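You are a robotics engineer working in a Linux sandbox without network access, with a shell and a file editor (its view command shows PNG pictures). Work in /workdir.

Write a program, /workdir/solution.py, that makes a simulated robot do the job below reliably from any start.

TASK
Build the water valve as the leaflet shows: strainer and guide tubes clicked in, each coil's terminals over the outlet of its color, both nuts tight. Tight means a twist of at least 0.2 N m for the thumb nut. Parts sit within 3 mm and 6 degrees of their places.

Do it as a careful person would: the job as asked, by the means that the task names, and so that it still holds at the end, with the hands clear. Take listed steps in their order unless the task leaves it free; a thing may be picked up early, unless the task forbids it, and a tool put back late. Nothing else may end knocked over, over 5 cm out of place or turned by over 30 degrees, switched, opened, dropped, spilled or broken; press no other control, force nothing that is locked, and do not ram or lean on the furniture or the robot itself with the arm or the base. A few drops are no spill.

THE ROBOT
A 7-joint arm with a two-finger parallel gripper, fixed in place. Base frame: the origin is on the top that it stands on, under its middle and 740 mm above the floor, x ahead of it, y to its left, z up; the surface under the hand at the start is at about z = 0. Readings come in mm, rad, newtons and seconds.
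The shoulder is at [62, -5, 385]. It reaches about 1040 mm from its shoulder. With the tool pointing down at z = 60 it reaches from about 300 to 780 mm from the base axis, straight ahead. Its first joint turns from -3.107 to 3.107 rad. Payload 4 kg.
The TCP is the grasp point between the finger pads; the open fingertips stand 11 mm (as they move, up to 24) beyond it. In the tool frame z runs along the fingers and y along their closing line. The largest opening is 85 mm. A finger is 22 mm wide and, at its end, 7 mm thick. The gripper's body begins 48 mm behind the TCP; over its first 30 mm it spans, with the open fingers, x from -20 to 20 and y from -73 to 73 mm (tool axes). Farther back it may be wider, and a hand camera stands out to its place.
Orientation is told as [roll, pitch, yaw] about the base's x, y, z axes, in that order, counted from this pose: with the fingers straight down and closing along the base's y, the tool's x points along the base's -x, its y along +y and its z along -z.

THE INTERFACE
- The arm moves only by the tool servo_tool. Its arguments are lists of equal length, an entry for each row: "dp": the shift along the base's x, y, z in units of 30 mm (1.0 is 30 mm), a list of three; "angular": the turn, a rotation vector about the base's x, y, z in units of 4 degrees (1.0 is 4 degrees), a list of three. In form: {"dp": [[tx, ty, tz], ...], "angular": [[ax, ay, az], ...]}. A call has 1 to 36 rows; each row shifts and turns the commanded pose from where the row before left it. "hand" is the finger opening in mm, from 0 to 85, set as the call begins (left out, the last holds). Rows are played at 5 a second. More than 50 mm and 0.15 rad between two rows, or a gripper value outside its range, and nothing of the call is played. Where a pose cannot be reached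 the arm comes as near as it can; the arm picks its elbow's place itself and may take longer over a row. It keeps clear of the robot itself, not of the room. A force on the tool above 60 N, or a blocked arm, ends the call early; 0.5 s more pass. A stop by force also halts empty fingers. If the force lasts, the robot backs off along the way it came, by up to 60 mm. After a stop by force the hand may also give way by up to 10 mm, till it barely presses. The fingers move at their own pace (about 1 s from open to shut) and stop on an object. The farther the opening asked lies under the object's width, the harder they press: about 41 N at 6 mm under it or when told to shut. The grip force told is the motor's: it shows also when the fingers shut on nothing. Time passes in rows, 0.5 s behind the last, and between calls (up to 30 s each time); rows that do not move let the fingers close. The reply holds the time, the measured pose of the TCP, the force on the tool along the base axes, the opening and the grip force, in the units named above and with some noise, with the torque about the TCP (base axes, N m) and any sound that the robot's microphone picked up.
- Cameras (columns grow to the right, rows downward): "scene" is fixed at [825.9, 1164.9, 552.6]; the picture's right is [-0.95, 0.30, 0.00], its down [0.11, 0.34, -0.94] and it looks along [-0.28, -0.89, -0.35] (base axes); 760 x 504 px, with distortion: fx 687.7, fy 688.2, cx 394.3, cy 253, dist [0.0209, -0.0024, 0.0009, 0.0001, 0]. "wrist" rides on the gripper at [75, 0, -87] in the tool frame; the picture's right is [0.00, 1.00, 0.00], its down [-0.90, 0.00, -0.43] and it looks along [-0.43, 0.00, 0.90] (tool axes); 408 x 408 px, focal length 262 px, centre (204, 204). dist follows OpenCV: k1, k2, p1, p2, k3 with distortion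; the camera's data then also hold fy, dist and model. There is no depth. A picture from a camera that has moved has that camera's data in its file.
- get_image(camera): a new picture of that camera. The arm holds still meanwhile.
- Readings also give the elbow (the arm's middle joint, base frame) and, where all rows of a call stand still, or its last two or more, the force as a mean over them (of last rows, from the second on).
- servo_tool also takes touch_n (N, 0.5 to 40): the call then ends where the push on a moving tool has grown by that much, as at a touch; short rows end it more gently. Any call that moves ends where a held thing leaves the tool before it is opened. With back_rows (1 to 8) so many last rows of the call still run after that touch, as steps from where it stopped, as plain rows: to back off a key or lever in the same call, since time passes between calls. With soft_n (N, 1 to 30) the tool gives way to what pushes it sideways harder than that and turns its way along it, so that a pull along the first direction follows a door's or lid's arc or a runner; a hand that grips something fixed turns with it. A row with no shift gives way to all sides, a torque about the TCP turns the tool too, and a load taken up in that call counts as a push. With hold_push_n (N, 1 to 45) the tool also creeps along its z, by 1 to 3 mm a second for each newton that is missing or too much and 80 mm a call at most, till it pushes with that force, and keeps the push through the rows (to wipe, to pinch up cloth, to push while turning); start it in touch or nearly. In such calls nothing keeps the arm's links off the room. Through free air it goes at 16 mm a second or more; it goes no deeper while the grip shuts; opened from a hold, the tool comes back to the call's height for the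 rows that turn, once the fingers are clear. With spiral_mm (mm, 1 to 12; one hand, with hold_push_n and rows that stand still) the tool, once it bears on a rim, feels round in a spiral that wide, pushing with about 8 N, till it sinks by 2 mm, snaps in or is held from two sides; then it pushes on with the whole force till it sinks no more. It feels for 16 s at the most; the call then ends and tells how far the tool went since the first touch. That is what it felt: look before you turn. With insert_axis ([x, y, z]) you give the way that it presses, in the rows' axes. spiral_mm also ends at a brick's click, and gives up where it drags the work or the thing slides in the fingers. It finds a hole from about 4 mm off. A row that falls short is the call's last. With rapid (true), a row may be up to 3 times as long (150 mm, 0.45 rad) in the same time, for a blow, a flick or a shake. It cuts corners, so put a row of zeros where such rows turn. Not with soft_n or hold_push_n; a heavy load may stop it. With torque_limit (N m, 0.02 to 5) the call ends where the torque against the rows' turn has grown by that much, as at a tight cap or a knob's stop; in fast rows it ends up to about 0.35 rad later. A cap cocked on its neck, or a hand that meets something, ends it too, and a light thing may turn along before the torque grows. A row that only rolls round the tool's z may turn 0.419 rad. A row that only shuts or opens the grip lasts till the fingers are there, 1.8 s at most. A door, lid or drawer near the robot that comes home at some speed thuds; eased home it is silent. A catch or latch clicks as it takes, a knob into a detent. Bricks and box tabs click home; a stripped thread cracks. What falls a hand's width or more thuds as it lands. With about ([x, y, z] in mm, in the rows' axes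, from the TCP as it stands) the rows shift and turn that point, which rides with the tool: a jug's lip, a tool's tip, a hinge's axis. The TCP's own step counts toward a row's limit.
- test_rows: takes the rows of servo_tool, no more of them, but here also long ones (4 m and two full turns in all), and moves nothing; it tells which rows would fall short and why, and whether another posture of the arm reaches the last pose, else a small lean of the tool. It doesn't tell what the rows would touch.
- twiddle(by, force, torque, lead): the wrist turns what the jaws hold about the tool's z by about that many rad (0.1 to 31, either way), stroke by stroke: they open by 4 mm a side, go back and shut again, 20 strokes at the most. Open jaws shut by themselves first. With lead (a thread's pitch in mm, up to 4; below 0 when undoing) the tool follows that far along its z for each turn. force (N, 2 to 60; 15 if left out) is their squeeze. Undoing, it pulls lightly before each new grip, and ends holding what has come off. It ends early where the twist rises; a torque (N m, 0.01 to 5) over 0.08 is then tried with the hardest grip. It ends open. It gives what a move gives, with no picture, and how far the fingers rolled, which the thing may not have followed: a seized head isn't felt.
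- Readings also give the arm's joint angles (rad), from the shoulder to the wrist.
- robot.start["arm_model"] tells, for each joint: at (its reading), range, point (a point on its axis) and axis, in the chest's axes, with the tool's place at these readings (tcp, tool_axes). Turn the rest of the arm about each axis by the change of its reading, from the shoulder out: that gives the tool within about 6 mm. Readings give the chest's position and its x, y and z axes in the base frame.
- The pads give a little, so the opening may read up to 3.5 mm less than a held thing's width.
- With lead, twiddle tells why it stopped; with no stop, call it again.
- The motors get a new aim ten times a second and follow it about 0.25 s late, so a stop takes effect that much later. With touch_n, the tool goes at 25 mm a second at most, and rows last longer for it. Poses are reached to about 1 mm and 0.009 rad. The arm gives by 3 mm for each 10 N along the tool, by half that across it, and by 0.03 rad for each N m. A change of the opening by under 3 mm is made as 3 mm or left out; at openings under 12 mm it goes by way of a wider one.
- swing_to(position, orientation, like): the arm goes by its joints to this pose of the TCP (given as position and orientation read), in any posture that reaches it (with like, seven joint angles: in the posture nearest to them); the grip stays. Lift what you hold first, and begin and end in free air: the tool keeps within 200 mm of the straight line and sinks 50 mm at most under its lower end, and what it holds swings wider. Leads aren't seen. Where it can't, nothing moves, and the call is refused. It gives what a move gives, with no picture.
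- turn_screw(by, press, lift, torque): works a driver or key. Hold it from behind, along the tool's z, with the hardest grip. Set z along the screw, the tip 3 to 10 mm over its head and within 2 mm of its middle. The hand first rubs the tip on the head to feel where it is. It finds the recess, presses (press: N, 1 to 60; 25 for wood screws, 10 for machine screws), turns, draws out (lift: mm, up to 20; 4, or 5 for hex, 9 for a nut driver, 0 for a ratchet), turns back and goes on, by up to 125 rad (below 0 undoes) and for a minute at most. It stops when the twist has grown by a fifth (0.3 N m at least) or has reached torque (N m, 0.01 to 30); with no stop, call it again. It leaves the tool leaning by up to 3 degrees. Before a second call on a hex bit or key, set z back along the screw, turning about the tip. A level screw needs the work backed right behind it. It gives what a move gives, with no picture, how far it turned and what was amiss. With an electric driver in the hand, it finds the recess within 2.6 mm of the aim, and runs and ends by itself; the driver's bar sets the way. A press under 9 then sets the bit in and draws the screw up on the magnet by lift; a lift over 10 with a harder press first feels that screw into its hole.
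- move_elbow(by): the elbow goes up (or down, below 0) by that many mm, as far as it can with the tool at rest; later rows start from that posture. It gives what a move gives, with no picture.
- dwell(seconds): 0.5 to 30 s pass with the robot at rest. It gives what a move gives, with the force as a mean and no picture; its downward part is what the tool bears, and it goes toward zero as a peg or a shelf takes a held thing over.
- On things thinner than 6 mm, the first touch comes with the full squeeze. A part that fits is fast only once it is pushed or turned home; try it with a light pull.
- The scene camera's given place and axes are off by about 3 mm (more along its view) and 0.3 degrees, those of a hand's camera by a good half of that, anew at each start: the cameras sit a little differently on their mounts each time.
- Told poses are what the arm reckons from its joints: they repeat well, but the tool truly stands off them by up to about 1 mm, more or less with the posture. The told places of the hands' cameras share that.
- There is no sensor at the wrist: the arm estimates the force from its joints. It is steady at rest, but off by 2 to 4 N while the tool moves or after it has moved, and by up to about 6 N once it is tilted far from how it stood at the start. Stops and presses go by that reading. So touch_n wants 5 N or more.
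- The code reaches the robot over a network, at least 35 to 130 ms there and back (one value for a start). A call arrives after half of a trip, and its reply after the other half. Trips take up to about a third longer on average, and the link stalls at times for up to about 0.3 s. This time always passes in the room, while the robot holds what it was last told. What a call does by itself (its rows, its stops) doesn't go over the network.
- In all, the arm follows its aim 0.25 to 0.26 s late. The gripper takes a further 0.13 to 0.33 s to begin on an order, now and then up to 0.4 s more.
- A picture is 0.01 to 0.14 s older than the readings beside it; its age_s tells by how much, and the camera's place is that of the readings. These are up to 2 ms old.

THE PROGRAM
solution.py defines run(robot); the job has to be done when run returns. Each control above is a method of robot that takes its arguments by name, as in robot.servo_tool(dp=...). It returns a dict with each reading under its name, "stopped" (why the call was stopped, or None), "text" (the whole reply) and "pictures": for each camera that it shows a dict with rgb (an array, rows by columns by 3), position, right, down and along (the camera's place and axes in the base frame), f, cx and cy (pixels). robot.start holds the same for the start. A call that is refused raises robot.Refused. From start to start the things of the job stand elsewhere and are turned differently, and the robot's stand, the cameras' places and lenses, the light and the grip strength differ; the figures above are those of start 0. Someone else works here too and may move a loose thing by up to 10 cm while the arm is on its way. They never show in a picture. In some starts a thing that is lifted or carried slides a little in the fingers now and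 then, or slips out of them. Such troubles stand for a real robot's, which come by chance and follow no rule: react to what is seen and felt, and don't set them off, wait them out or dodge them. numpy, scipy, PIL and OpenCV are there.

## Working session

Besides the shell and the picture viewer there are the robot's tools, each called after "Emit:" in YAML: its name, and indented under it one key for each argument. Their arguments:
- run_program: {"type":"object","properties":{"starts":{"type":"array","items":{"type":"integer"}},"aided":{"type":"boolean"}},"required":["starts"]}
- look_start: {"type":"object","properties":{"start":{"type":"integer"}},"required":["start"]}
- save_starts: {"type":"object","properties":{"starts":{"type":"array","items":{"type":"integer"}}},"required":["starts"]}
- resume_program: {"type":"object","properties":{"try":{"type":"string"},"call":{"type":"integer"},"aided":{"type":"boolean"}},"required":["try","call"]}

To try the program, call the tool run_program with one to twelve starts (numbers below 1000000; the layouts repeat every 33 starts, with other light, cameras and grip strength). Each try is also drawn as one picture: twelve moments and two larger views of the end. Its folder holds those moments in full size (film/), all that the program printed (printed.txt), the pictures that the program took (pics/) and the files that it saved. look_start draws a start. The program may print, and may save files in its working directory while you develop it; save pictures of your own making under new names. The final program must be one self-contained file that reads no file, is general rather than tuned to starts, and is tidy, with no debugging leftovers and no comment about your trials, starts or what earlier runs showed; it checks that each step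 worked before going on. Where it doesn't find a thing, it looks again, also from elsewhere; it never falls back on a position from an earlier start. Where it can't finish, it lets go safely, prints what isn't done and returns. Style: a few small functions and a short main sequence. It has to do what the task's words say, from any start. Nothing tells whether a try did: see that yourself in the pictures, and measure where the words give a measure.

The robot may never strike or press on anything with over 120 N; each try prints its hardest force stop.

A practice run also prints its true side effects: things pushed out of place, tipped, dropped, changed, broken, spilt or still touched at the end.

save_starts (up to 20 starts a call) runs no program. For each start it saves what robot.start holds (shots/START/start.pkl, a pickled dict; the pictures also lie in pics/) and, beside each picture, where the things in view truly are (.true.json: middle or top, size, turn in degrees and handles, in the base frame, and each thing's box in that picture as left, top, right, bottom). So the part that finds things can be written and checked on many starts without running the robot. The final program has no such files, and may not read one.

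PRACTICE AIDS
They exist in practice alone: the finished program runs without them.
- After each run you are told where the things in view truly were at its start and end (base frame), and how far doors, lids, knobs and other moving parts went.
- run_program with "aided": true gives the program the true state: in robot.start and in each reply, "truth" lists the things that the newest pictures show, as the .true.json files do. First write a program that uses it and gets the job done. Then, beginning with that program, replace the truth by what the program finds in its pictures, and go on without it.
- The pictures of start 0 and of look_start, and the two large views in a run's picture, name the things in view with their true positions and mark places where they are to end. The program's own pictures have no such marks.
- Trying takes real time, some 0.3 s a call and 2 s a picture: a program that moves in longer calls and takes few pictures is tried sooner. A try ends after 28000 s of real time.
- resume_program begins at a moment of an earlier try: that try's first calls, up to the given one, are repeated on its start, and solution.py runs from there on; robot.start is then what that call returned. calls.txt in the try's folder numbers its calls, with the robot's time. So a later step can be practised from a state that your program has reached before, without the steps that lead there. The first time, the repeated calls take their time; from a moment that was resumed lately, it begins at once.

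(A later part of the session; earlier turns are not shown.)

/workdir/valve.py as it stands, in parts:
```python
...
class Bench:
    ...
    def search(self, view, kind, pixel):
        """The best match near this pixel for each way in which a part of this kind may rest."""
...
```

Emit:
run_program:
  starts: [203,204,205,206,207,208,209,210,211,212,213,214]
  aided: true

```text
start 203: the program ran to its end; ended at 1032 s after 389 calls; force stops 0; side effects: none; picture: runs/026_start203/film.png
truly, at the start (base frame, mm): diaphragm middle [738.0, 3.0, 8.0], turned -42.0 degrees; valve plunger middle [468.0, 280.0, 17.0], turned -92.0 degrees; blue coil middle [352.0, 60.0, 14.0], turned 133.0 degrees; diaphragm middle [758.0, 200.0, 8.0], turned -73.0 degrees; valve plunger middle [501.0, 66.0, 17.0], turned 2.0 degrees; green coil middle [300.0, -180.0, 14.0], turned 96.0 degrees; diaphragm middle [695.0, 85.0, 8.0], turned -61.0 degrees; valve plunger middle [768.0, 88.0, 17.0], turned -99.0 degrees; brown coil middle [562.0, -24.0, 14.0], turned -176.0 degrees; coil yoke middle [116.0, -259.0, 7.0], turned 12.0 degrees; guide tube middle [597.0, 220.0, 12.0], turned 143.0 degrees; guide tube middle [502.0, 216.0, 12.0], turned -152.0 degrees; guide tube middle [422.0, 160.0, 12.0], turned -165.0 degrees; thumb nut middle [374.0, -168.0, 9.0], turned -161.0 degrees; thumb nut middle [317.0, -392.0, 9.0], turned 9.0 degrees; inlet strainer middle [497.0, -115.0, 14.0], turned 40.0 degrees
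truly, at the end (base frame, mm): blue coil middle [415.0, 3.0, 62.0], turned -137.0 degrees; green coil middle [383.0, -29.0, 62.0], turned -134.0 degrees; brown coil middle [350.0, -61.0, 62.0], turned -135.0 degrees; coil yoke middle [385.0, -31.0, 84.0], turned 45.0 degrees; guide tube middle [353.0, -64.0, 58.0], turned 76.0 degrees; guide tube middle [385.0, -32.0, 58.0], turned 91.0 degrees; guide tube middle [418.0, 1.0, 58.0], turned 121.0 degrees; thumb nut middle [445.0, 28.0, 88.0], turned -112.0 degrees; thumb nut middle [326.0, -91.0, 88.0], turned 66.0 degrees; inlet strainer middle [422.0, -68.0, 37.0], turned 39.0 degrees; leaflet middle [586.0, -232.0, 133.0], turned -135.0 degrees; plunger holder middle [605.0, 131.0, 8.0], turned -135.0 degrees
left 0

start 204: the program ran to its end; ended at 2866 s after 1280 calls; force stops 0; side effects: none; picture: runs/026_start204/film.png
truly, at the start (base frame, mm): diaphragm middle [621.0, -446.0, 8.0], turned -85.0 degrees; valve plunger middle [347.0, -339.0, 20.0], turned 22.0 degrees; blue coil middle [-61.0, -256.0, 14.0], turned -57.0 degrees; diaphragm middle [498.0, -160.0, 8.0], turned -81.0 degrees; valve plunger middle [320.0, -350.0, 20.0], turned 104.0 degrees; green coil middle [240.0, -179.0, 14.0], turned -58.0 degrees; diaphragm middle [732.0, -358.0, 8.0], turned 80.0 degrees; valve plunger middle [769.0, -270.0, 17.0], turned -130.0 degrees; brown coil middle [-116.0, -457.0, 14.0], turned -42.0 degrees; coil yoke middle [83.0, -250.0, 7.0], turned -178.0 degrees; guide tube middle [303.0, -113.0, 12.0], turned -51.0 degrees; guide tube middle [476.0, -260.0, 12.0], turned 59.0 degrees; guide tube middle [477.0, -399.0, 12.0], turned 102.0 degrees; thumb nut middle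 [-75.0, -371.0, 9.0], turned -137.0 degrees; thumb nut middle [369.0, -454.0, 9.0], turned 94.0 degrees; inlet strainer middle [718.0, -219.0, 14.0], turned -179.0 degrees
truly, at the end (base frame, mm): diaphragm middle [346.0, -295.0, 39.0], turned -102.0 degrees; valve plunger middle [347.0, -339.0, 20.0], turned 22.0 degrees; blue coil middle [-61.0, -256.0, 14.0], turned -57.0 degrees; diaphragm middle [309.0, -129.0, 8.0], turned -105.0 degrees; valve plunger middle [320.0, -350.0, 20.0], turned 104.0 degrees; green coil middle [197.0, -130.0, 14.0], turned -57.0 degrees; diaphragm middle [300.0, -295.0, 38.0], turned -97.0 degrees; valve plunger middle [769.0, -270.0, 17.0], turned -130.0 degrees; brown coil middle [-116.0, -457.0, 14.0], turned -42.0 degrees; coil yoke middle [83.0, -250.0, 7.0], turned -178.0 degrees; guide tube middle [303.0, -113.0, 12.0], turned -51.0 degrees; guide tube middle [476.0, -260.0, 12.0], turned 59.0 degrees; guide tube middle [477.0, -399.0, 12.0], turned 102.0 degrees; thumb nut middle [-75.0, -371.0, 9.0], turned -137.0 degrees; thumb nut middle [369.0, -454.0, 9.0], turned 94.0 degrees; inlet strainer middle [300.0, -347.0, 37.0], turned 103.0 degrees
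Hopeless('no diaphragm was found')
left 13

start 205: the program ran to its end; ended at 1241 s after 494 calls; force stops 0; side effects: none; picture: runs/026_start205/film.png
truly, at the start (base frame, mm): diaphragm middle [577.0, -57.0, 8.0], turned 65.0 degrees; valve plunger middle [551.0, 196.0, 17.0], turned 41.0 degrees; blue coil middle [286.0, 17.0, 14.0], turned -37.0 degrees; diaphragm middle [301.0, 82.0, 8.0], turned 173.0 degrees; valve plunger middle [520.0, -34.0, 17.0], turned 59.0 degrees; green coil middle [151.0, -421.0, 14.0], turned 92.0 degrees; diaphragm middle [471.0, -153.0, 8.0], turned 19.0 degrees; valve plunger middle [612.0, 64.0, 17.0], turned 144.0 degrees; brown coil middle [391.0, -200.0, 14.0], turned 141.0 degrees; coil yoke middle [179.0, -219.0, 7.0], turned 72.0 degrees; guide tube middle [672.0, 208.0, 12.0], turned -119.0 degrees; guide tube middle [674.0, 85.0, 12.0], turned -119.0 degrees; guide tube middle [743.0, 139.0, 12.0], turned 96.0 degrees; thumb nut middle [316.0, -240.0, 9.0], turned -170.0 degrees; thumb nut middle [253.0, -302.0, 9.0], turned 106.0 degrees; inlet strainer middle [340.0, 33.0, 12.0], turned -137.0 degrees
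truly, at the end (base frame, mm): blue coil middle [380.0, -32.0, 62.0], turned -135.0 degrees; green coil middle [347.0, -65.0, 62.0], turned -133.0 degrees; brown coil middle [315.0, -97.0, 62.0], turned -136.0 degrees; coil yoke middle [351.0, -67.0, 83.0], turned 45.0 degrees; guide tube middle [350.0, -67.0, 58.0], turned -61.0 degrees; guide tube middle [383.0, -34.0, 58.0], turned 117.0 degrees; guide tube middle [318.0, -100.0, 58.0], turned 80.0 degrees; thumb nut middle [409.0, -8.0, 88.0], turned 178.0 degrees; thumb nut middle [291.0, -126.0, 88.0], turned 146.0 degrees; inlet strainer middle [387.0, -104.0, 37.0], turned 102.0 degrees; leaflet middle [551.0, -279.0, 133.0], turned -137.0 degrees; plunger holder middle [569.0, 96.0, 8.0], turned -135.0 degrees
left 0

start 206: the program ran to its end; ended at 1086 s after 418 calls; force stops 0; side effects: none; picture: runs/026_start206/film.png
truly, at the start (base frame, mm): diaphragm middle [337.0, 210.0, 8.0], turned 37.0 degrees; valve plunger middle [443.0, 77.0, 20.0], turned 3.0 degrees; blue coil middle [381.0, -223.0, 14.0], turned -49.0 degrees; diaphragm middle [808.0, 203.0, 8.0], turned -43.0 degrees; valve plunger middle [635.0, 274.0, 17.0], turned 72.0 degrees; green coil middle [492.0, -121.0, 14.0], turned -75.0 degrees; diaphragm middle [410.0, 140.0, 8.0], turned 152.0 degrees; valve plunger middle [723.0, 152.0, 17.0], turned -128.0 degrees; brown coil middle [240.0, -177.0, 14.0], turned -115.0 degrees; coil yoke middle [270.0, -379.0, 7.0], turned -82.0 degrees; guide tube middle [614.0, 15.0, 12.0], turned -156.0 degrees; guide tube middle [804.0, 299.0, 12.0], turned -126.0 degrees; guide tube middle [546.0, 344.0, 12.0], turned -130.0 degrees; thumb nut middle [551.0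, -58.0, 9.0], turned 99.0 degrees; thumb nut middle [398.0, -137.0, 9.0], turned -145.0 degrees; inlet strainer middle [551.0, 46.0, 17.0], turned 117.0 degrees
truly, at the end (base frame, mm): blue coil middle [486.0, 74.0, 62.0], turned -136.0 degrees; green coil middle [454.0, 42.0, 62.0], turned -135.0 degrees; brown coil middle [421.0, 9.0, 62.0], turned -135.0 degrees; coil yoke middle [455.0, 39.0, 83.0], turned 45.0 degrees; guide tube middle [489.0, 72.0, 58.0], turned 2.0 degrees; guide tube middle [424.0, 7.0, 58.0], turned -135.0 degrees; guide tube middle [456.0, 39.0, 58.0], turned 89.0 degrees; thumb nut middle [515.0, 98.0, 88.0], turned 95.0 degrees; thumb nut middle [397.0, -20.0, 88.0], turned -138.0 degrees; inlet strainer middle [493.0, 2.0, 37.0], turned 119.0 degrees; leaflet middle [650.0, -172.0, 133.0], turned -135.0 degrees; plunger holder middle [675.0, 202.0, 8.0], turned -135.0 degrees
left 0

start 207: the program ran to its end; ended at 1276 s after 550 calls; force stops 0; side effects: none; picture: runs/026_start207/film.png
truly, at the start (base frame, mm): diaphragm middle [809.0, 126.0, 8.0], turned 152.0 degrees; valve plunger middle [382.0, 176.0, 17.0], turned -54.0 degrees; blue coil middle [329.0, -130.0, 14.0], turned 128.0 degrees; diaphragm middle [554.0, 353.0, 8.0], turned 93.0 degrees; valve plunger middle [290.0, -24.0, 20.0], turned -113.0 degrees; green coil middle [267.0, -185.0, 14.0], turned -3.0 degrees; diaphragm middle [336.0, 355.0, 8.0], turned 14.0 degrees; valve plunger middle [683.0, 77.0, 17.0], turned 178.0 degrees; brown coil middle [216.0, 140.0, 14.0], turned -118.0 degrees; coil yoke middle [55.0, -254.0, 7.0], turned 176.0 degrees; guide tube middle [640.0, 327.0, 12.0], turned 30.0 degrees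; guide tube middle [449.0, 224.0, 12.0], turned -71.0 degrees; guide tube middle [658.0, 196.0, 12.0], turned 179.0 degrees; thumb nut middle [430.0, -64.0, 9.0], turned 57.0 degrees; thumb nut middle [150.0, -100.0, 9.0], turned -152.0 degrees; inlet strainer middle [505.0, 323.0, 14.0], turned 124.0 degrees
truly, at the end (base frame, mm): blue coil middle [345.0, 74.0, 62.0], turned -135.0 degrees; green coil middle [312.0, 42.0, 62.0], turned -134.0 degrees; brown coil middle [280.0, 9.0, 62.0], turned -134.0 degrees; coil yoke middle [315.0, 40.0, 83.0], turned -135.0 degrees; guide tube middle [282.0, 6.0, 58.0], turned -62.0 degrees; guide tube middle [347.0, 71.0, 58.0], turned -179.0 degrees; guide tube middle [315.0, 39.0, 58.0], turned 121.0 degrees; thumb nut middle [374.0, 98.0, 88.0], turned 38.0 degrees; thumb nut middle [255.0, -21.0, 88.0], turned -131.0 degrees; inlet strainer middle [351.0, 2.0, 37.0], turned 72.0 degrees; leaflet middle [518.0, -174.0, 133.0], turned -135.0 degrees; plunger holder middle [534.0, 202.0, 8.0], turned -135.0 degrees
left 0

start 208: the program ran to its end; ended at 1002 s after 383 calls; force stops 0; side effects: none; picture: runs/026_start208/film.png
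truly, at the start (base frame, mm): diaphragm middle [586.0, 69.0, 8.0], turned 135.0 degrees; valve plunger middle [753.0, 201.0, 17.0], turned 62.0 degrees; blue coil middle [121.0, -165.0, 14.0], turned -136.0 degrees; diaphragm middle [515.0, 382.0, 8.0], turned -44.0 degrees; valve plunger middle [672.0, 110.0, 17.0], turned -158.0 degrees; green coil middle [103.0, -313.0, 14.0], turned 28.0 degrees; diaphragm middle [561.0, 349.0, 8.0], turned 167.0 degrees; valve plunger middle [496.0, -41.0, 17.0], turned 40.0 degrees; brown coil middle [446.0, -90.0, 14.0], turned 141.0 degrees; coil yoke middle [255.0, -147.0, 7.0], turned -148.0 degrees; guide tube middle [518.0, 17.0, 12.0], turned 146.0 degrees; guide tube middle [789.0, 61.0, 12.0], turned -78.0 degrees; guide tube middle [718.0, 289.0, 12.0], turned -76.0 degrees; thumb nut middle [184.0, -334.0, 9.0], turned -89.0 degrees; thumb nut middle [260.0, -309.0, 9.0], turned -153.0 degrees; inlet strainer middle [371.0, 152.0, 14.0], turned -62.0 degrees
truly, at the end (base frame, mm): blue coil middle [415.0, 74.0, 62.0], turned -134.0 degrees; green coil middle [383.0, 41.0, 62.0], turned -134.0 degrees; brown coil middle [350.0, 9.0, 62.0], turned -134.0 degrees; coil yoke middle [385.0, 39.0, 84.0], turned -135.0 degrees; guide tube middle [418.0, 72.0, 58.0], turned -104.0 degrees; guide tube middle [385.0, 39.0, 58.0], turned -45.0 degrees; guide tube middle [353.0, 7.0, 58.0], turned -46.0 degrees; thumb nut middle [326.0, -20.0, 88.0], turned -1.0 degrees; thumb nut middle [445.0, 98.0, 88.0], turned -74.0 degrees; inlet strainer middle [422.0, 2.0, 37.0], turned -108.0 degrees; leaflet middle [595.0, -138.0, 133.0], turned -134.0 degrees; plunger holder middle [604.0, 202.0, 8.0], turned -135.0 degrees
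left 0

start 209: the program ran to its end; ended at 1049 s after 412 calls; force stops 0; side effects: none; picture: runs/026_start209/film.png
truly, at the start (base frame, mm): diaphragm middle [544.0, -183.0, 8.0], turned -159.0 degrees; valve plunger middle [511.0, -224.0, 17.0], turned -105.0 degrees; blue coil middle [120.0, -340.0, 14.0], turned 119.0 degrees; diaphragm middle [236.0, -179.0, 8.0], turned -176.0 degrees; valve plunger middle [787.0, -412.0, 17.0], turned 43.0 degrees; green coil middle [-19.0, -337.0, 14.0], turned 143.0 degrees; diaphragm middle [618.0, -411.0, 8.0], turned 171.0 degrees; valve plunger middle [488.0, -385.0, 17.0], turned 139.0 degrees; brown coil middle [275.0, -415.0, 14.0], turned -3.0 degrees; coil yoke middle [64.0, -270.0, 7.0], turned -178.0 degrees; guide tube middle [684.0, -529.0, 12.0], turned 143.0 degrees; guide tube middle [408.0, -110.0, 12.0], turned 37.0 degrees; guide tube middle [753.0, -185.0, 12.0], turned -106.0 degrees; thumb nut middle [155.0, -407.0, 9.0], turned -76.0 degrees; thumb nut middle [74.0, -474.0, 9.0], turned -131.0 degrees; inlet strainer middle [793.0, -321.0, 14.0], turned -49.0 degrees
truly, at the end (base frame, mm): blue coil middle [396.0, -292.0, 62.0], turned 180.0 degrees; green coil middle [350.0, -292.0, 62.0], turned 179.0 degrees; brown coil middle [304.0, -292.0, 62.0], turned 180.0 degrees; coil yoke middle [349.0, -296.0, 83.0], turned -180.0 degrees; guide tube middle [350.0, -295.0, 58.0], turned 77.0 degrees; guide tube middle [396.0, -295.0, 58.0], turned -30.0 degrees; guide tube middle [304.0, -295.0, 58.0], turned -74.0 degrees; thumb nut middle [434.0, -295.0, 88.0], turned -12.0 degrees; thumb nut middle [266.0, -295.0, 88.0], turned -87.0 degrees; inlet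 strainer middle [350.0, -347.0, 37.0], turned -91.0 degrees; leaflet middle [382.0, -579.0, 133.0], turned 179.0 degrees; plunger holder middle [620.0, -335.0, 8.0], turned 180.0 degrees
left 0

start 210: the program ran to its end; ended at 1430 s after 536 calls; force stops 0; side effects: none; picture: runs/026_start210/film.png
truly, at the start (base frame, mm): diaphragm middle [190.0, 264.0, 8.0], turned 142.0 degrees; valve plunger middle [151.0, 613.0, 17.0], turned 179.0 degrees; blue coil middle [348.0, 0.0, 14.0], turned 162.0 degrees; diaphragm middle [275.0, 414.0, 8.0], turned -90.0 degrees; valve plunger middle [282.0, 326.0, 20.0], turned 57.0 degrees; green coil middle [385.0, 77.0, 14.0], turned -18.0 degrees; diaphragm middle [218.0, 674.0, 8.0], turned 168.0 degrees; valve plunger middle [498.0, 572.0, 17.0], turned -136.0 degrees; brown coil middle [172.0, 103.0, 14.0], turned -69.0 degrees; coil yoke middle [507.0, -41.0, 7.0], turned -36.0 degrees; guide tube middle [253.0, 590.0, 12.0], turned 142.0 degrees; guide tube middle [403.0, 245.0, 12.0], turned 40.0 degrees; guide tube middle [421.0, 665.0, 12.0], turned -126.0 degrees; thumb nut middle [277.0, 73.0, 9.0], turned -21.0 degrees; inlet strainer middle [385.0, 356.0, 14.0], turned 53.0 degrees
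truly, at the end (base frame, mm): blue coil middle [291.0, 296.0, 62.0], turned -90.0 degrees; green coil middle [292.0, 250.0, 62.0], turned -89.0 degrees; brown coil middle [292.0, 204.0, 62.0], turned -89.0 degrees; coil yoke middle [295.0, 250.0, 83.0], turned 90.0 degrees; guide tube middle [295.0, 250.0, 58.0], turned 128.0 degrees; guide tube middle [295.0, 296.0, 58.0], turned 131.0 degrees; guide tube middle [295.0, 204.0, 58.0], turned 16.0 degrees; thumb nut middle [295.0, 334.0, 88.0], turned -31.0 degrees; thumb nut middle [295.0, 166.0, 88.0], turned 100.0 degrees; inlet strainer middle [347.0, 250.0, 37.0], turned 46.0 degrees; leaflet middle [570.0, 268.0, 133.0], turned -87.0 degrees; plunger holder middle [335.0, 520.0, 8.0], turned -90.0 degrees
left 0

start 211: the program ran to its end; ended at 1015 s after 380 calls; force stops 0; side effects: none; picture: runs/026_start211/film.png
truly, at the start (base frame, mm): diaphragm middle [624.0, 51.0, 8.0], turned 134.0 degrees; valve plunger middle [588.0, 208.0, 17.0], turned 56.0 degrees; blue coil middle [429.0, -260.0, 14.0], turned 172.0 degrees; diaphragm middle [558.0, 252.0, 8.0], turned 89.0 degrees; valve plunger middle [584.0, 106.0, 17.0], turned 123.0 degrees; green coil middle [306.0, -362.0, 14.0], turned 48.0 degrees; diaphragm middle [661.0, 371.0, 8.0], turned 63.0 degrees; valve plunger middle [375.0, 110.0, 17.0], turned 135.0 degrees; brown coil middle [419.0, 156.0, 14.0], turned 178.0 degrees; coil yoke middle [283.0, -172.0, 7.0], turned -102.0 degrees; guide tube middle [777.0, 313.0, 12.0], turned 0.0 degrees; guide tube middle [878.0, 60.0, 12.0], turned 135.0 degrees; guide tube middle [811.0, 126.0, 12.0], turned -174.0 degrees; thumb nut middle [380.0, -348.0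, 9.0], turned 148.0 degrees; thumb nut middle [480.0, -119.0, 9.0], turned 148.0 degrees; inlet strainer middle [371.0, -1.0, 17.0], turned -155.0 degrees
truly, at the end (base frame, mm): blue coil middle [486.0, 74.0, 62.0], turned -135.0 degrees; green coil middle [454.0, 41.0, 62.0], turned -136.0 degrees; brown coil middle [422.0, 9.0, 62.0], turned -135.0 degrees; coil yoke middle [456.0, 40.0, 83.0], turned -135.0 degrees; guide tube middle [424.0, 7.0, 58.0], turned 70.0 degrees; guide tube middle [456.0, 39.0, 58.0], turned 119.0 degrees; guide tube middle [489.0, 72.0, 58.0], turned 123.0 degrees; thumb nut middle [397.0, -20.0, 88.0], turned -142.0 degrees; thumb nut middle [515.0, 98.0, 88.0], turned 143.0 degrees; inlet strainer middle [493.0, 2.0, 37.0], turned -158.0 degrees; leaflet middle [675.0, -143.0, 133.0], turned -138.0 degrees; plunger holder middle [675.0, 202.0, 8.0], turned -135.0 degrees
left 0

start 212: the program ran to its end; ended at 1022 s after 368 calls; force stops 0; side effects: none; picture: runs/026_start212/film.png
truly, at the start (base frame, mm): diaphragm middle [536.0, -208.0, 8.0], turned -87.0 degrees; valve plunger middle [589.0, -210.0, 17.0], turned 9.0 degrees; blue coil middle [311.0, -150.0, 14.0], turned -39.0 degrees; diaphragm middle [546.0, -134.0, 8.0], turned -128.0 degrees; valve plunger middle [416.0, -383.0, 17.0], turned -72.0 degrees; diaphragm middle [564.0, -395.0, 8.0], turned -123.0 degrees; valve plunger middle [487.0, -209.0, 17.0], turned -132.0 degrees; brown coil middle [242.0, -89.0, 14.0], turned 161.0 degrees; coil yoke middle [16.0, -264.0, 7.0], turned 164.0 degrees; guide tube middle [546.0, -561.0, 12.0], turned -134.0 degrees; guide tube middle [352.0, -350.0, 12.0], turned 44.0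 degrees; guide tube middle [417.0, -196.0, 12.0], turned 48.0 degrees; thumb nut middle [8.0, -339.0, 9.0], turned -65.0 degrees; thumb nut middle [-155.0, -218.0, 9.0], turned 80.0 degrees; inlet strainer middle [452.0, -73.0, 14.0], turned 159.0 degrees; plunger holder middle [520.0, -285.0, 8.0], turned 180.0 degrees
truly, at the end (base frame, mm): blue coil middle [296.0, -242.0, 62.0], turned 179.0 degrees; green coil middle [250.0, -242.0, 62.0], turned -179.0 degrees; brown coil middle [204.0, -242.0, 62.0], turned -180.0 degrees; coil yoke middle [250.0, -246.0, 83.0], turned -180.0 degrees; guide tube middle [204.0, -245.0, 58.0], turned -107.0 degrees; guide tube middle [250.0, -245.0, 58.0], turned 93.0 degrees; guide tube middle [296.0, -245.0, 58.0], turned -31.0 degrees; thumb nut middle [334.0, -245.0, 88.0], turned -37.0 degrees; thumb nut middle [166.0, -245.0, 88.0], turned -164.0 degrees; inlet strainer middle [250.0, -297.0, 37.0], turned 73.0 degrees; leaflet middle [247.0, -523.0, 133.0], turned -177.0 degrees; plunger holder middle [520.0, -285.0, 8.0], turned 180.0 degrees
left 0

start 213: the program ran to its end; ended at 1093 s after 420 calls; force stops 0; side effects: none; picture: runs/026_start213/film.png
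truly, at the start (base frame, mm): diaphragm middle [844.0, 171.0, 8.0], turned -30.0 degrees; valve plunger middle [505.0, 370.0, 17.0], turned 109.0 degrees; blue coil middle [354.0, -99.0, 14.0], turned 63.0 degrees; diaphragm middle [334.0, 139.0, 8.0], turned 133.0 degrees; valve plunger middle [703.0, 156.0, 5.0], turned -139.0 degrees; green coil middle [341.0, -232.0, 14.0], turned 56.0 degrees; diaphragm middle [575.0, 249.0, 8.0], turned -128.0 degrees; valve plunger middle [564.0, 342.0, 17.0], turned 161.0 degrees; brown coil middle [400.0, -150.0, 14.0], turned -178.0 degrees; coil yoke middle [243.0, -201.0, 7.0], turned -156.0 degrees; guide tube middle [599.0, 13.0, 12.0], turned 138.0 degrees; guide tube middle [775.0, 312.0, 12.0], turned 72.0 degrees; guide tube middle [768.0, 20.0, 12.0], turned -136.0 degrees; thumb nut middle [533.0, -14.0, 9.0], turned -12.0 degrees; thumb nut middle [495.0, -87.0, 9.0], turned -54.0 degrees; inlet strainer middle [820.0, 35.0, 14.0], turned 135.0 degrees
truly, at the end (base frame, mm): blue coil middle [486.0, 74.0, 62.0], turned -135.0 degrees; green coil middle [453.0, 42.0, 62.0], turned -137.0 degrees; brown coil middle [422.0, 9.0, 62.0], turned -135.0 degrees; coil yoke middle [457.0, 39.0, 83.0], turned -135.0 degrees; guide tube middle [489.0, 72.0, 58.0], turned 104.0 degrees; guide tube middle [424.0, 7.0, 58.0], turned -45.0 degrees; guide tube middle [456.0, 39.0, 58.0], turned -47.0 degrees; thumb nut middle [515.0, 98.0, 88.0], turned 0.0 degrees; thumb nut middle [397.0, -20.0, 88.0], turned -71.0 degrees; inlet strainer middle [493.0, 2.0, 37.0], turned 128.0 degrees; leaflet middle [601.0, -188.0, 133.0], turned -137.0 degrees; plunger holder middle [670.0, 195.0, 8.0], turned -136.0 degrees
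left 0

start 214: the program ran to its end; ended at 981 s after 370 calls; force stops 0; side effects: none; picture: runs/026_start214/film.png
truly, at the start (base frame, mm): diaphragm middle [700.0, 96.0, 8.0], turned 71.0 degrees; valve plunger middle [618.0, 251.0, 22.0], turned -39.0 degrees; blue coil middle [288.0, -145.0, 14.0], turned -86.0 degrees; diaphragm middle [369.0, 282.0, 8.0], turned 32.0 degrees; valve plunger middle [564.0, 140.0, 17.0], turned 40.0 degrees; green coil middle [219.0, -180.0, 14.0], turned -78.0 degrees; diaphragm middle [409.0, 188.0, 8.0], turned 123.0 degrees; valve plunger middle [302.0, 121.0, 17.0], turned -48.0 degrees; brown coil middle [449.0, -101.0, 14.0], turned -29.0 degrees; coil yoke middle [269.0, -368.0, 7.0], turned -116.0 degrees; guide tube middle [268.0, 197.0, 12.0], turned -104.0 degrees; guide tube middle [587.0, 55.0, 12.0], turned 35.0 degrees; guide tube middle [532.0, 283.0, 12.0], turned -77.0 degrees; thumb nut middle [494.0, -12.0, 9.0], turned -176.0 degrees; thumb nut middle [320.0, -209.0, 9.0], turned -33.0 degrees; inlet strainer middle [512.0, 103.0, 14.0], turned -64.0 degrees
truly, at the end (base frame, mm): blue coil middle [415.0, 74.0, 62.0], turned -135.0 degrees; green coil middle [383.0, 41.0, 62.0], turned -135.0 degrees; brown coil middle [350.0, 9.0, 62.0], turned -135.0 degrees; coil yoke middle [386.0, 39.0, 83.0], turned 45.0 degrees; guide tube middle [353.0, 6.0, 58.0], turned 106.0 degrees; guide tube middle [418.0, 71.0, 58.0], turned -1.0 degrees; guide tube middle [385.0, 39.0, 58.0], turned -43.0 degrees; thumb nut middle [445.0, 98.0, 88.0], turned 179.0 degrees; thumb nut middle [326.0, -21.0, 88.0], turned 7.0 degrees; inlet strainer middle [422.0, 2.0, 37.0],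 turned -72.0 degrees; leaflet middle [586.0, -162.0, 133.0], turned -135.0 degrees
left 0
```

```bash
cd /workdir; for r in runs/026_start*; do echo "== $r"; grep -E "PRINT|END|drag|REFUSED" $r/dev.txt | cut -c1-140 | head -12; done; grep -v "servo_tool {'touch" runs/026_start204/dev.txt | cut -c1-200 | sed -n '3,90p'
```

```text
== runs/026_start203
== runs/026_start204
[65 159s] PRINT the diaphragm slipped out of the fingers
[145 314s] PRINT the diaphragm slipped out of the fingers
[1062 2365s] PRINT the diaphragm is not where it was seen
[1279 2864s] END Hopeless('no diaphragm was found')
== runs/026_start205
[49 121s] REFUSED swing_to
[345 626s] PRINT the green coil slipped out of the fingers
[359 655s] PRINT the green coil slipped out of the fingers
== runs/026_start206
[314 555s] PRINT the brown coil slipped out of the fingers
[320 564s] drag brown coil[ 240. -184.   14.] t179 valve frame [309.   6.  14.] 0s (array([-42.,  42.,   0.]), 0)
[365 647s] PRINT the nut slipped out of the fingers
== runs/026_start207
[206 391s] PRINT the tube is not where it was seen
[209 395s] PRINT the tube is not where it was seen
[285 534s] PRINT the green coil slipped out of the fingers
[291 546s] drag green coil[262. -78.  16.] t93 valve frame [119.  47.  16.] 1s (array([-16.,  58.,   0.]), 10)
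[315 599s] drag green coil[264. -79.  15.] t91 valve frame [118.  49.  15.] 0s (array([-16.,  58.,   0.]), 10)
== runs/026_start208
[35 100s] PRINT the strainer is not where it was seen
[38 102s] PRINT the strainer is not where it was seen
== runs/026_start209
[349 604s] PRINT the nut slipped out of the fingers
== runs/026_start210
[93 209s] PRINT the diaphragm slipped out of the fingers
[144 309s] drag plunger[283. 325.  20.] t0 valve frame [-76. -13.  20.] 9s (array([-16., -58.,   0.]), 10)
[147 344s] PRINT the plunger is not where it was seen
[153 363s] PRINT the plunger is not where it was seen
[159 372s] drag plunger[283. 326.  20.] t0 valve frame [-76. -13.  20.] 8s (array([-16., -58.,   0.]), 10)
[163 407s] PRINT the plunger is not where it was seen
[168 414s] drag plunger[283. 326.  20.] t0 valve frame [-76. -13.  20.] 7s (array([-16., -58.,   0.]), 10)
== runs/026_start211
== runs/026_start212
[290 534s] REFUSED swing_to
== runs/026_start213
[112 226s] PRINT the plunger is not where it was seen
[115 230s] PRINT the plunger is not where it was seen
== runs/026_start214
[34 112s] found ['holder[ 570. -334.    8.] t0 e0.51', 'yoke[  83. -249.    7.] t0 e0.37', 'green coil[ 242. -177.   14.] t0 e0.60', 'plunger[ 346. -338.   20.] t0 e0.60', 'plunger[ 319. -349.   20.] 
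[34 112s] === STEP strainer (0.0, 52.0, 20.5)
[35 114s] plan strainer[ 718. -218.   14.] t0 e0.21 fit 1s lean 0/0 w16/34 tcp[ 0.  0. 43.]
[39 119s] relocate strainer[ 718. -218.   14.] t0 -> [ 0.2 -0.3  0. ] [0. 0. 0.] t0 score 0.71 | true [-0. -1. -0.] t0
[42 124s] took strainer w 16.7 f 26.3 off [ 0.5 -0.1  1.4]
[42 124s] carry glide 24 rows top 96
[44 130s] sight strainer moved [-0.2 -0.4  0. ] [-0.1 -0.2 -0. ] w 16.7 score 0.50 | true [-1. -0.  0.] t0
[46 132s] lowered [ 0.3 -0.5  5. ] [-0.1  0.   0.1] F [0.7, 1.6, 0.7] w 16.7 25.9
[47 134s]     servo_tool {'hold_push_n': 45, 'insert_axis': [0, 0, -1]} -> heard: snap
[50 136s] pressed [ 0.9 -0.6  1.1] [-0.3 -0.2  0.2] F [2.8, 0.4, 3.7] w 16.7 25.8
[52 139s] === STEP diaphragm (-46.0, 0, 30.3)
[53 140s] plan diaphragm[ 498. -160.    8.] t0 e0.43 fit 1s lean 0/0 w16/34 tcp[ 0.  0. 32.]
[57 146s] relocate diaphragm[ 498. -160.    8.] t0 -> [ 0.3 -0.3 -0. ] [0. 0. 0.] t0 score 0.89 | true [-0. -0.  1.] t0
[60 151s]     servo_tool {'hand': 9.6} -> stopped in row 1: the held thing left the tool
[60 151s] took diaphragm w 10.4 f 3.7 off [ 0.3 -0.  -0.2]
[60 151s] carry glide 15 rows top 142
[62 155s] sight diaphragm moved [ 0. -0.  0.] [ 0.  -0.1 -0. ] w 10.8 score 0.34 | true [ 0.  0. -2.] t0
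[64 157s] lowered [ 0.9 -0.6  3.3] [-0.2 -0.2 -0.1] F [1.2, 0.5, 1.1] w 10.8 4.9
[65 159s]     servo_tool {'hold_push_n': 10, 'insert_axis': [0, 0, -1], 'spiral_mm': 2.5} -> the tool went since the first touch: [-0.4, 0.2, -2.1] / stopped in row 6: the held thing left the tool
[65 159s] PRINT the diaphragm slipped out of the fingers
[70 167s] surveyed 33s missing {} ['diaphragm[ 621. -446.    8.] t0 e0.60', 'diaphragm[ 731. -358.    8.] t0 e0.18', 'diaphragm[ 309. -134.   12.] t30 e0.13']
[73 174s] relocate^ diaphragm[ 309. -134.   12.] t30 -> [-0.4  4.7 -5. ] [-30.  -1.  -2.] t0 score 0.90 | true [0. 0. 0.] t0
[107 242s] surveyed 161s missing {'diaphragm': 1} ['diaphragm[ 621. -446.    8.] t0 e0.60', 'diaphragm[ 731. -358.    8.] t0 e0.60']
[111 249s] relocate^ diaphragm[ 621. -446.    8.] t0 -> [ 0.4 -0.3 -0.1] [0. 0. 0.] t0 score 0.96 | true [-0.  0.  1.] t0
[111 249s] plan diaphragm[ 621. -446.    7.] t0 e0.60 fit 0s lean 0/0 w16/34 tcp[ 0.  0. 32.]
[115 257s] relocate diaphragm[ 621. -446.    7.] t0 -> [-0.3  0.2 -0. ] [0. 0. 0.] t0 score 0.87 | true [ 0. -0.  1.] t0
[118 262s] took diaphragm w 10.8 f 6.5 off [-0.5 -0.1  0.4]
[118 262s] carry glide 24 rows top 134
[120 268s] sight diaphragm moved [-0.  -0.1 -0. ] [0.  0.1 0. ] w 10.8 score 0.02 | true [ 1.  1. -0.] t2
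[122 270s] lowered [ 1.2 -0.4  2. ] [-0.3 -0.1  0.1] F [2.0, -0.8, 1.4] w 10.8 6.6
[125 272s] relocate diaphragm[ 346. -295.   38.] t0 -> [ 1.  -0.9  0.8] [6. 1. 0.] t6 score 0.64 | true [-1.  0.  0.] t11
[128 282s] relocate diaphragm[ 346. -295.   38.] t0 -> [ 0.2 -0.4  0. ] [0. 0. 0.] t0 score 0.41 | true [ 0. -0.  1.] t11
[131 288s] relocate diaphragm[ 346. -295.   38.] t0 -> [-0.2 -2.1 -0. ] [0. 0. 0.] t0 score 0.53 | true [1. 2. 1.] t11
[131 288s] === STEP diaphragm (0.0, 0, 30.3)
[133 290s] surveyed 5s missing {'diaphragm': np.int64(1)} ['diaphragm[ 731. -358.    8.] t0 e0.60', 'diaphragm[ 312. -133.   12.] t30 e0.05']
[137 300s] relocate^ diaphragm[ 731. -358.    8.] t0 -> [ 1.5  0.6 -0.1] [0. 0. 0.] t0 score 0.97 | true [-0. -0.  1.] t0
[137 300s] plan diaphragm[ 732. -358.    7.] t0 e0.60 fit 1s lean 10/10 w16/34 tcp[-3. -1. 34.]
[141 306s] relocate diaphragm[ 732. -358.    7.] t0 -> [-0.7 -0.3 -0.1] [0. 0. 0.] t0 score 0.87 | true [0. 0. 1.] t0
[144 311s] took diaphragm w 11.2 f 5.4 off [-0.4  0.2 -0.6]
[144 311s] carry glide 27 rows top 96
[145 314s]     servo_tool {} -> stopped in row 11: the held thing left the tool
[145 314s] PRINT the diaphragm slipped out of the fingers
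[163 347s] surveyed 64s missing {'diaphragm': np.int64(1)} ['diaphragm[ 616. -387.   10.] t108 e0.36', 'diaphragm[ 312. -133.   12.] t30 e0.05']
[166 352s] relocate^ diaphragm[ 616. -387.   10.] t108 -> [-0.2  0.5 -2. ] [ 1. -0.  0.] t108 score 0.54 | true [ 2. -1.  2.] t108
[166 352s] plan diaphragm[ 615. -386.    8.] t108 e0.38 tilt0 0s None
[166 352s] plan diaphragm[ 615. -386.    8.] t108 e0.38 tilt30 1s lean 18/60 w16/24 tcp[ 0. 22. 19.]
[170 369s] relocate diaphragm[ 615. -386.    8.] t108 -> [ 2.1  0.1 -0.8] [ 0.  0. -0.] t108 score 0.66 | true [-1. -1.  3.] t108
[173 376s] took diaphragm w 14.8 f 22.9 off [-0.4 -1.7 -1.5]
[173 376s] carry swings 2 top 260
[178 388s] sight diaphragm moved [-4.   0.1  2.1] [0.  0.1 0. ] w 14.8 score 0.58 | true [-1.  1.  6.] t30
[183 392s] surveyed 4s missing {'diaphragm': np.int64(1)} ['diaphragm[ 537. -168.    8.] t0 e0.60', 'diaphragm[ 312. -133.   12.] t30 e0.05']
[188 400s] relocate^ diaphragm[ 537. -168.    8.] t0 -> [-0.3  0.1 -0.1] [0. 0. 0.] t0 score 0.85 | true [ 1. -1.  1.] t0
[188 400s] plan diaphragm[ 536. -167.    7.] t0 e0.60 fit 1s lean 0/0 w16/34 tcp[ 0.  0. 32.]
[192 408s] relocate diaphragm[ 536. -167.    7.] t0 -> [-0.2  0.3 -1. ] [3. 1. 0.] t3 score 0.90 | true [ 1. -1.  2.] t0
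[195 414s] took diaphragm w 7.9 f 23.1 off [-0.2 -0.  -0.8]
[195 414s] carry glide 16 rows top 143
[197 418s] sight diaphragm moved [ 0.  -0.1  0. ] [-0.  -0.1  0. ] w 7.9 score 0.09 | true [ 1. -1.  0.] t3
[199 421s] lowered [ 0.5 -0.3  3. ] [-0.3 -0.2  0.3] F [1.2, 1.9, 0.3] w 7.9 22.5
[200 438s]     servo_tool {'hold_push_n': 10, 'insert_axis': [0, 0, -1], 'spiral_mm': 2.5} -> the tool went since the first touch: [-1.7, -1.7, -4.5]
[201 439s] spiral [-3.1 -2.  -1.8] [0.4 0.4 1.3] F [2.4, 1.0, 1.3] w 7.9 22.5
[204 441s] relocate diaphragm[ 300. -294.   38.] t0 -> [-0.5 -1.1  0. ] [0. 0. 0.] t0 score 0.71 | true [1. 1. 0.] t0
[204 441s] === STEP diaphragm (46.0, 0, 30.3)
[206 442s] surveyed 7s missing {'diaphragm': np.int64(1)} ['diaphragm[ 312. -133.   12.] t30 e0.05']
[209 453s] relocate^ diaphragm[ 312. -133.   12.] t30 -> [-2.9  4.8 -5. ] [-29.  -8. -28.] t0 score 0.90 | true [ 0. -1.  0.] t0
[211 457s] surveyed 4s missing {'diaphragm': 1} []
[261 565s] surveyed 207s missing {'diaphragm': 1} []
[265 572s] surveyed 16s missing {} ['diaphragm[ 308. -134.   12.] t30 e0.12']
[268 579s] relocate^ diaphragm[ 308. -134.   12.] t30 -> [ 1.   4.6 -5. ] [-30.   3.  12.] t0 score 0.87 | true [0. 0. 0.] t0
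[312 677s] surveyed 168s missing {'diaphragm': 1} []
[316 688s] surveyed 25s missing {} ['diaphragm[ 310. -131.   12.] t30 e0.20']
[319 694s] relocate^ diaphragm[ 310. -131.   12.] t30 -> [-1.3  2.9 -5. ] [-29.  -7. -28.] t0 score 0.84 | true [-0. -1.  0.] t0
[360 784s] surveyed 166s missing {'diaphragm': 1} []
[409 893s] surveyed 213s missing {'diaphragm': 1} []
[445 962s] surveyed 113s missing {} ['diaphragm[ 308. -134.   12.] t30 e0.07']
[448 965s] relocate^ diaphragm[ 308. -134.   12.] t30 -> [ 0.9  4.4 -5. ] [-30.   3.  13.] t0 score 0.87 | true [0. 0. 0.] t0
[464 1002s] surveyed 69s missing {'diaphragm': 1} []
[486 1054s] surveyed 110s missing {} ['diaphragm[ 310. -134.   12.] t30 e0.14']
[489 1061s] relocate^ diaphragm[ 310. -134.   12.] t30 -> [-0.9  5.7 -5. ] [-30.  -4. -16.] t0 score 0.88 | true [-0. -1.  0.] t0
[517 1125s] surveyed 116s missing {'diaphragm': 1} []
[566 1232s] surveyed 228s missing {'diaphragm': 1} []
[582 1273s] surveyed 87s missing {} ['diaphragm[ 309. -134.   12.] t30 e0.11']
[585 1280s] relocate^ diaphragm[ 309. -134.   12.] t30 -> [ 0.5  6.3 -5. ] [-30.  -1.  -4.] t0 score 0.89 | true [-0. -1.  0.] t0
[616 1349s] surveyed 143s missing {'diaphragm': 1} []
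[647 1422s] surveyed 160s missing {} ['diaphragm[ 312. -133.   12.] t30 e0.14']
[650 1427s] relocate^ diaphragm[ 312. -133.   12.] t30 -> [-2.4  4.1 -5. ] [-29.  -9. -33.] t0 score 0.86 | true [-0. -0.  0.] t0
[664 1458s] surveyed 66s missing {'diaphragm': 1} []
[668 1466s] surveyed 25s missing {} ['diaphragm[ 310. -130.    8.] t0 e0.60']
[671 1473s] relocate^ diaphragm[ 310. -130.    8.] t0 -> [-1.1  2.  -0. ] [0. 0. 0.] t0 score 0.84 | true [ 0. -1.  1.] t0
```

```bash
cd /workdir && python - <<'E'
import glob,re,collections,numpy as np
rows=[]
for f in sorted(glob.glob('runs/02[2356]_start*/dev.txt')):
    cur=None
    for l in open(f):
        m=re.search(r'took (.*) w (\S+) f (\S+)',l)
        if m: cur=[m[1].split()[-1],float(m[2]),float(m[3]),0,f[5:-8],l.split()[0]]; rows.append(cur)
        if 'slipped out' in l and cur: cur[3]=1
for k in 'strainer diaphragm plunger tube coil yoke nut'.split():
    R=[r for r in rows if r[0]==k]; print(k,len(R),'slips',sum(r[3] for r in R),'f',np.percentile([r[2] for r in R],[0,10,50,90,100]))
D=[r for r in rows if r[0]=='diaphragm']
for a,b in((0,5),(5,7),(7,9),(9,12),(12,18),(18,50)):
    R=[r for r in D if a<=r[2]<b]; print(a,b,len(R),sum(r[3] for r in R),np.round(np.mean([r[1] for r in R]),1) if R else '')
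print([r for r in D if r[3]])
E
grep -h "diaphragm" -A3 runs/02[2356]*/dev.txt | grep "relocate diaphragm\[.* 38\.\]" | grep -o "t[0-9]*$" | sort | uniq -c
```

```text
strainer 49 slips 0 f [22.   24.12 29.7  39.58 56.9 ]
diaphragm 143 slips 10 f [ 1.6   4.82  6.    8.98 23.1 ]
plunger 148 slips 1 f [16.   22.87 30.7  37.66 51.2 ]
tube 289 slips 9 f [21.   23.3  30.3  41.52 56.9 ]
coil 148 slips 12 f [18.9  23.3  26.95 34.86 48.9 ]
yoke 39 slips 1 f [24.2  26.36 31.4  42.38 54.6 ]
nut 79 slips 2 f [21.   22.68 29.4  41.6  54.7 ]
0 5 20 2 11.3
5 7 91 5 10.8
7 9 17 1 10.7
9 12 8 2 9.6
12 18 5 0 9.0
18 50 2 0 11.4
[['diaphragm', 8.7, 9.0, 1, '022_start85', '[56'], ['diaphragm', 12.3, 6.7, 1, '022_start94', '[83'], ['diaphragm', 10.5, 3.5, 1, '023_start70', '[66'], ['diaphragm', 10.4, 6.0, 1, '023_start86', '[84'], ['diaphragm', 13.7, 5.4, 1, '023_start86', '[94'], ['diaphragm', 9.6, 10.5, 1, '023_start98', '[104'], ['diaphragm', 12.2, 7.0, 1, '025_start91', '[59'], ['diaphragm', 10.4, 3.7, 1, '026_start204', '[60'], ['diaphragm', 11.2, 5.4, 1, '026_start204', '[144'], ['diaphragm', 11.6, 5.9, 1, '026_start210', '[92']]
    133 t0
     11 t10
      5 t11
```

```bash
cd /workdir && grep -A22 "coil slipped" runs/026_start207/dev.txt | grep -v "touch_n" | cut -c1-200 | head -40; echo; grep -B3 -A28 "^\[144 309s\] drag" runs/026_start210/dev.txt | cut -c1-200; grep -B3 -A6 "strainer is not where" runs/026_start208/dev.txt | cut -c1-200
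```

```text
[285 534s] PRINT the green coil slipped out of the fingers
[288 536s] surveyed 4s missing {} ['green coil[263. -79.  15.] t90 e0.20']
[291 546s] relocate^ green coil[263. -79.  15.] t90 -> [-0.3  0.2  1.4] [-4. -0.  2.] t93 score 0.60 | true [-2. -3. -2.] t90
[291 546s] plan green coil[262. -78.  16.] t93 e0.60 tilt0 1s None
[291 546s] plan green coil[262. -78.  16.] t93 e0.60 tilt90 1s None
[291 546s] drag green coil[262. -78.  16.] t93 valve frame [119.  47.  16.] 1s (array([-16.,  58.,   0.]), 10)
[295 557s] relocate green coil[262. -78.  16.] t93 -> [ 1.2  0.1 -2.2] [-1. -2. -2.] t95 score 0.54 | true [-3. -3. -0.] t90
[303 568s] surveyed 4s missing {} ['green coil[264. -79.  15.] t90 e0.34']
[306 574s] relocate^ green coil[264. -79.  15.] t90 -> [-0.2  0.3  0.4] [-2.  4. -1.] t89 score 0.53 | true [-1. -3. -1.] t90
[306 574s] plan green coil[263. -79.  15.] t89 e0.60 tilt0 1s None
[306 574s] plan green coil[263. -79.  15.] t89 e0.60 tilt90 2s lean 14/0 w30/48 tcp[21. -0. 26.]
[310 588s] relocate green coil[263. -79.  15.] t89 -> [-0.3 -0.4 -1.7] [-6.  0.  1.] t92 score 0.53 | true [-1. -3.  0.] t90
[315 599s] relocate^ green coil[263. -79.  14.] t92 -> [0.9 0.5 1. ] [-1.  2. -1.] t91 score 0.51 | true [-2. -3. -1.] t90
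[315 599s] plan green coil[264. -79.  15.] t91 e0.60 tilt0 0s None
[315 599s] plan green coil[264. -79.  15.] t91 e0.60 tilt90 1s None
[315 599s] drag green coil[264. -79.  15.] t91 valve frame [118.  49.  15.] 0s (array([-16.,  58.,   0.]), 10)
[319 608s] relocate green coil[264. -79.  15.] t91 -> [-0.3 -0.9 -0.8] [ 1. -0. -0.] t91 score 0.52 | true [-2. -2.  0.] t90
[327 619s] surveyed 4s missing {} ['green coil[266. -80.  15.] t90 e0.27']
[330 625s] relocate^ green coil[266. -80.  15.] t90 -> [0.1 0.6 0.6] [-3.  1. -1.] t91 score 0.63 | true [-2. -4. -2.] t90
[330 625s] plan green coil[266. -79.  16.] t91 e0.60 tilt0 1s None
[330 625s] plan green coil[266. -79.  16.] t91 e0.60 tilt90 1s lean 15/10 w30/48 tcp[14.  4. 28.]

[143 308s] === STEP plunger (-46.0, 0, 37)
[144 309s] plan plunger[283. 325.  20.] t0 e0.60 fit 11s None
[144 309s] plan plunger[283. 325.  20.] t0 e0.60 tilt0 45s None
[144 309s] drag plunger[283. 325.  20.] t0 valve frame [-76. -13.  20.] 9s (array([-16., -58.,   0.]), 10)
[147 344s] relocate plunger[283. 325.  20.] t0 -> None | true [-1.  1.  0.] t0
[147 344s] PRINT the plunger is not where it was seen
[149 347s] surveyed 3s missing {'plunger': np.int64(-1)} []
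[149 347s] plan plunger[323. 321.  20.] t0 e0.18 fit 10s lean 5/5 w10/28 tcp[ 6.  4. 46.]
[153 363s] relocate plunger[323. 321.  20.] t0 -> None | true [-41.   5.   0.] t0
[153 363s] PRINT the plunger is not where it was seen
[159 372s] surveyed 14s missing {} []
[159 372s] plan plunger[283. 326.  20.] t0 e0.32 fit 9s None
[159 372s] plan plunger[283. 326.  20.] t0 e0.32 tilt0 48s None
[159 372s] drag plunger[283. 326.  20.] t0 valve frame [-76. -13.  20.] 8s (array([-16., -58.,   0.]), 10)
[163 407s] relocate plunger[283. 326.  20.] t0 -> None | true [-1.  0.  0.] t0
[163 407s] PRINT the plunger is not where it was seen
[168 414s] surveyed 13s missing {} []
[168 414s] plan plunger[283. 326.  20.] t0 e0.11 fit 11s None
[168 414s] plan plunger[283. 326.  20.] t0 e0.11 tilt0 45s None
[168 414s] drag plunger[283. 326.  20.] t0 valve frame [-76. -13.  20.] 7s (array([-16., -58.,   0.]), 10)
[172 448s] relocate plunger[283. 326.  20.] t0 -> [-0.4 -0.6 -0. ] [0. 0. 0.] t0 score 0.49 | true [-1.  1.  0.] t0
[175 452s]     servo_tool {'touch_n': 5} -> stopped in row 1: the force on the tool changed by as much as was asked
[184 466s] surveyed 19s missing {} ['plunger[500. 572.  17.] t0 e0.60', 'plunger[152. 611.  17.] t0 e0.60', 'plunger[263. 331.   8.] t90 e0.10']
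[187 470s] relocate^ plunger[263. 331.   8.] t90 -> [-0.4  0.5  1.6] [0. 0. 0.] t90 score 0.54 | true [-0. -0. -1.] t90
[187 470s] plan plunger[262. 331.   9.] t90 e0.60 tilt0 1s lean 30/60 w10/28 tcp[ 0. 22. 33.]
[191 480s] relocate plunger[262. 331.   9.] t90 -> [-1.3 -0.3 -0.2] [ 0.  1. -1.] t88 score 0.40 | true [ 1.  0. -1.] t90
[194 485s] took plunger w 9.6 f 32.2 off [ 0.8  0.1 -0.2]
[194 485s] carry glide 28 rows top 95
[196 491s] sight plunger moved [ 0.   0.1 -0. ] [-0.  -0.3  0. ] w 9.6 score 0.57 | true [-1.  1. -1.] t2
[197 493s]     servo_tool {'touch_n': 6} -> stopped in row 1: the force on the tool changed by as much as was asked
[205 503s] relocate^ plunger[146. 489.  17.] t0 -> [-0.2  0.1 -0. ] [0. 0. 0.] t0 score 0.60 | true [-1.  1.  0.] t0
[205 503s] plan plunger[146. 489.  17.] t0 e0.60 fit 0s lean 0/0 w10/28 tcp[ 0.  0. 44.]
[30 90s] === STEP strainer (0.0, 52.0, 20.5)
[31 92s] plan strainer[370. 150.  14.] t0 e0.60 fit 1s lean 0/0 w16/34 tcp[ 0.  0. 43.]
[35 100s] relocate strainer[370. 150.  14.] t0 -> None | true [22. 72.  0.] t3
[35 100s] PRINT the strainer is not where it was seen
[35 100s] plan strainer[389. 209.  14.] t0 e0.60 fit 0s lean 0/0 w16/34 tcp[ 0.  0. 43.]
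[38 102s] relocate strainer[389. 209.  14.] t0 -> None | true [ 8. 30.  0.] t0
[38 102s] PRINT the strainer is not where it was seen
[38 102s] plan strainer[397. 238.  14.] t0 e0.60 fit 0s lean 0/0 w16/34 tcp[ 0.  0. 43.]
[41 105s] relocate strainer[397. 238.  14.] t0 -> [ 0.1 -0.2  0. ] [0. 0. 0.] t0 score 0.78 | true [ 0.  1. -0.] t0
[44 110s] took strainer w 16.4 f 31.2 off [ 0.1  0.3 -0. ]
[44 110s] carry glide 15 rows top 153
[46 113s] sight strainer moved [ 0.   0.3 -0. ] [ 0.  -0.2 -0. ] w 16.4 score 0.78 | true [ 2.  1. -0.] t0
[48 116s]     servo_tool {'touch_n': 7} -> stopped in row 1: the force on the tool changed by as much as was asked
```

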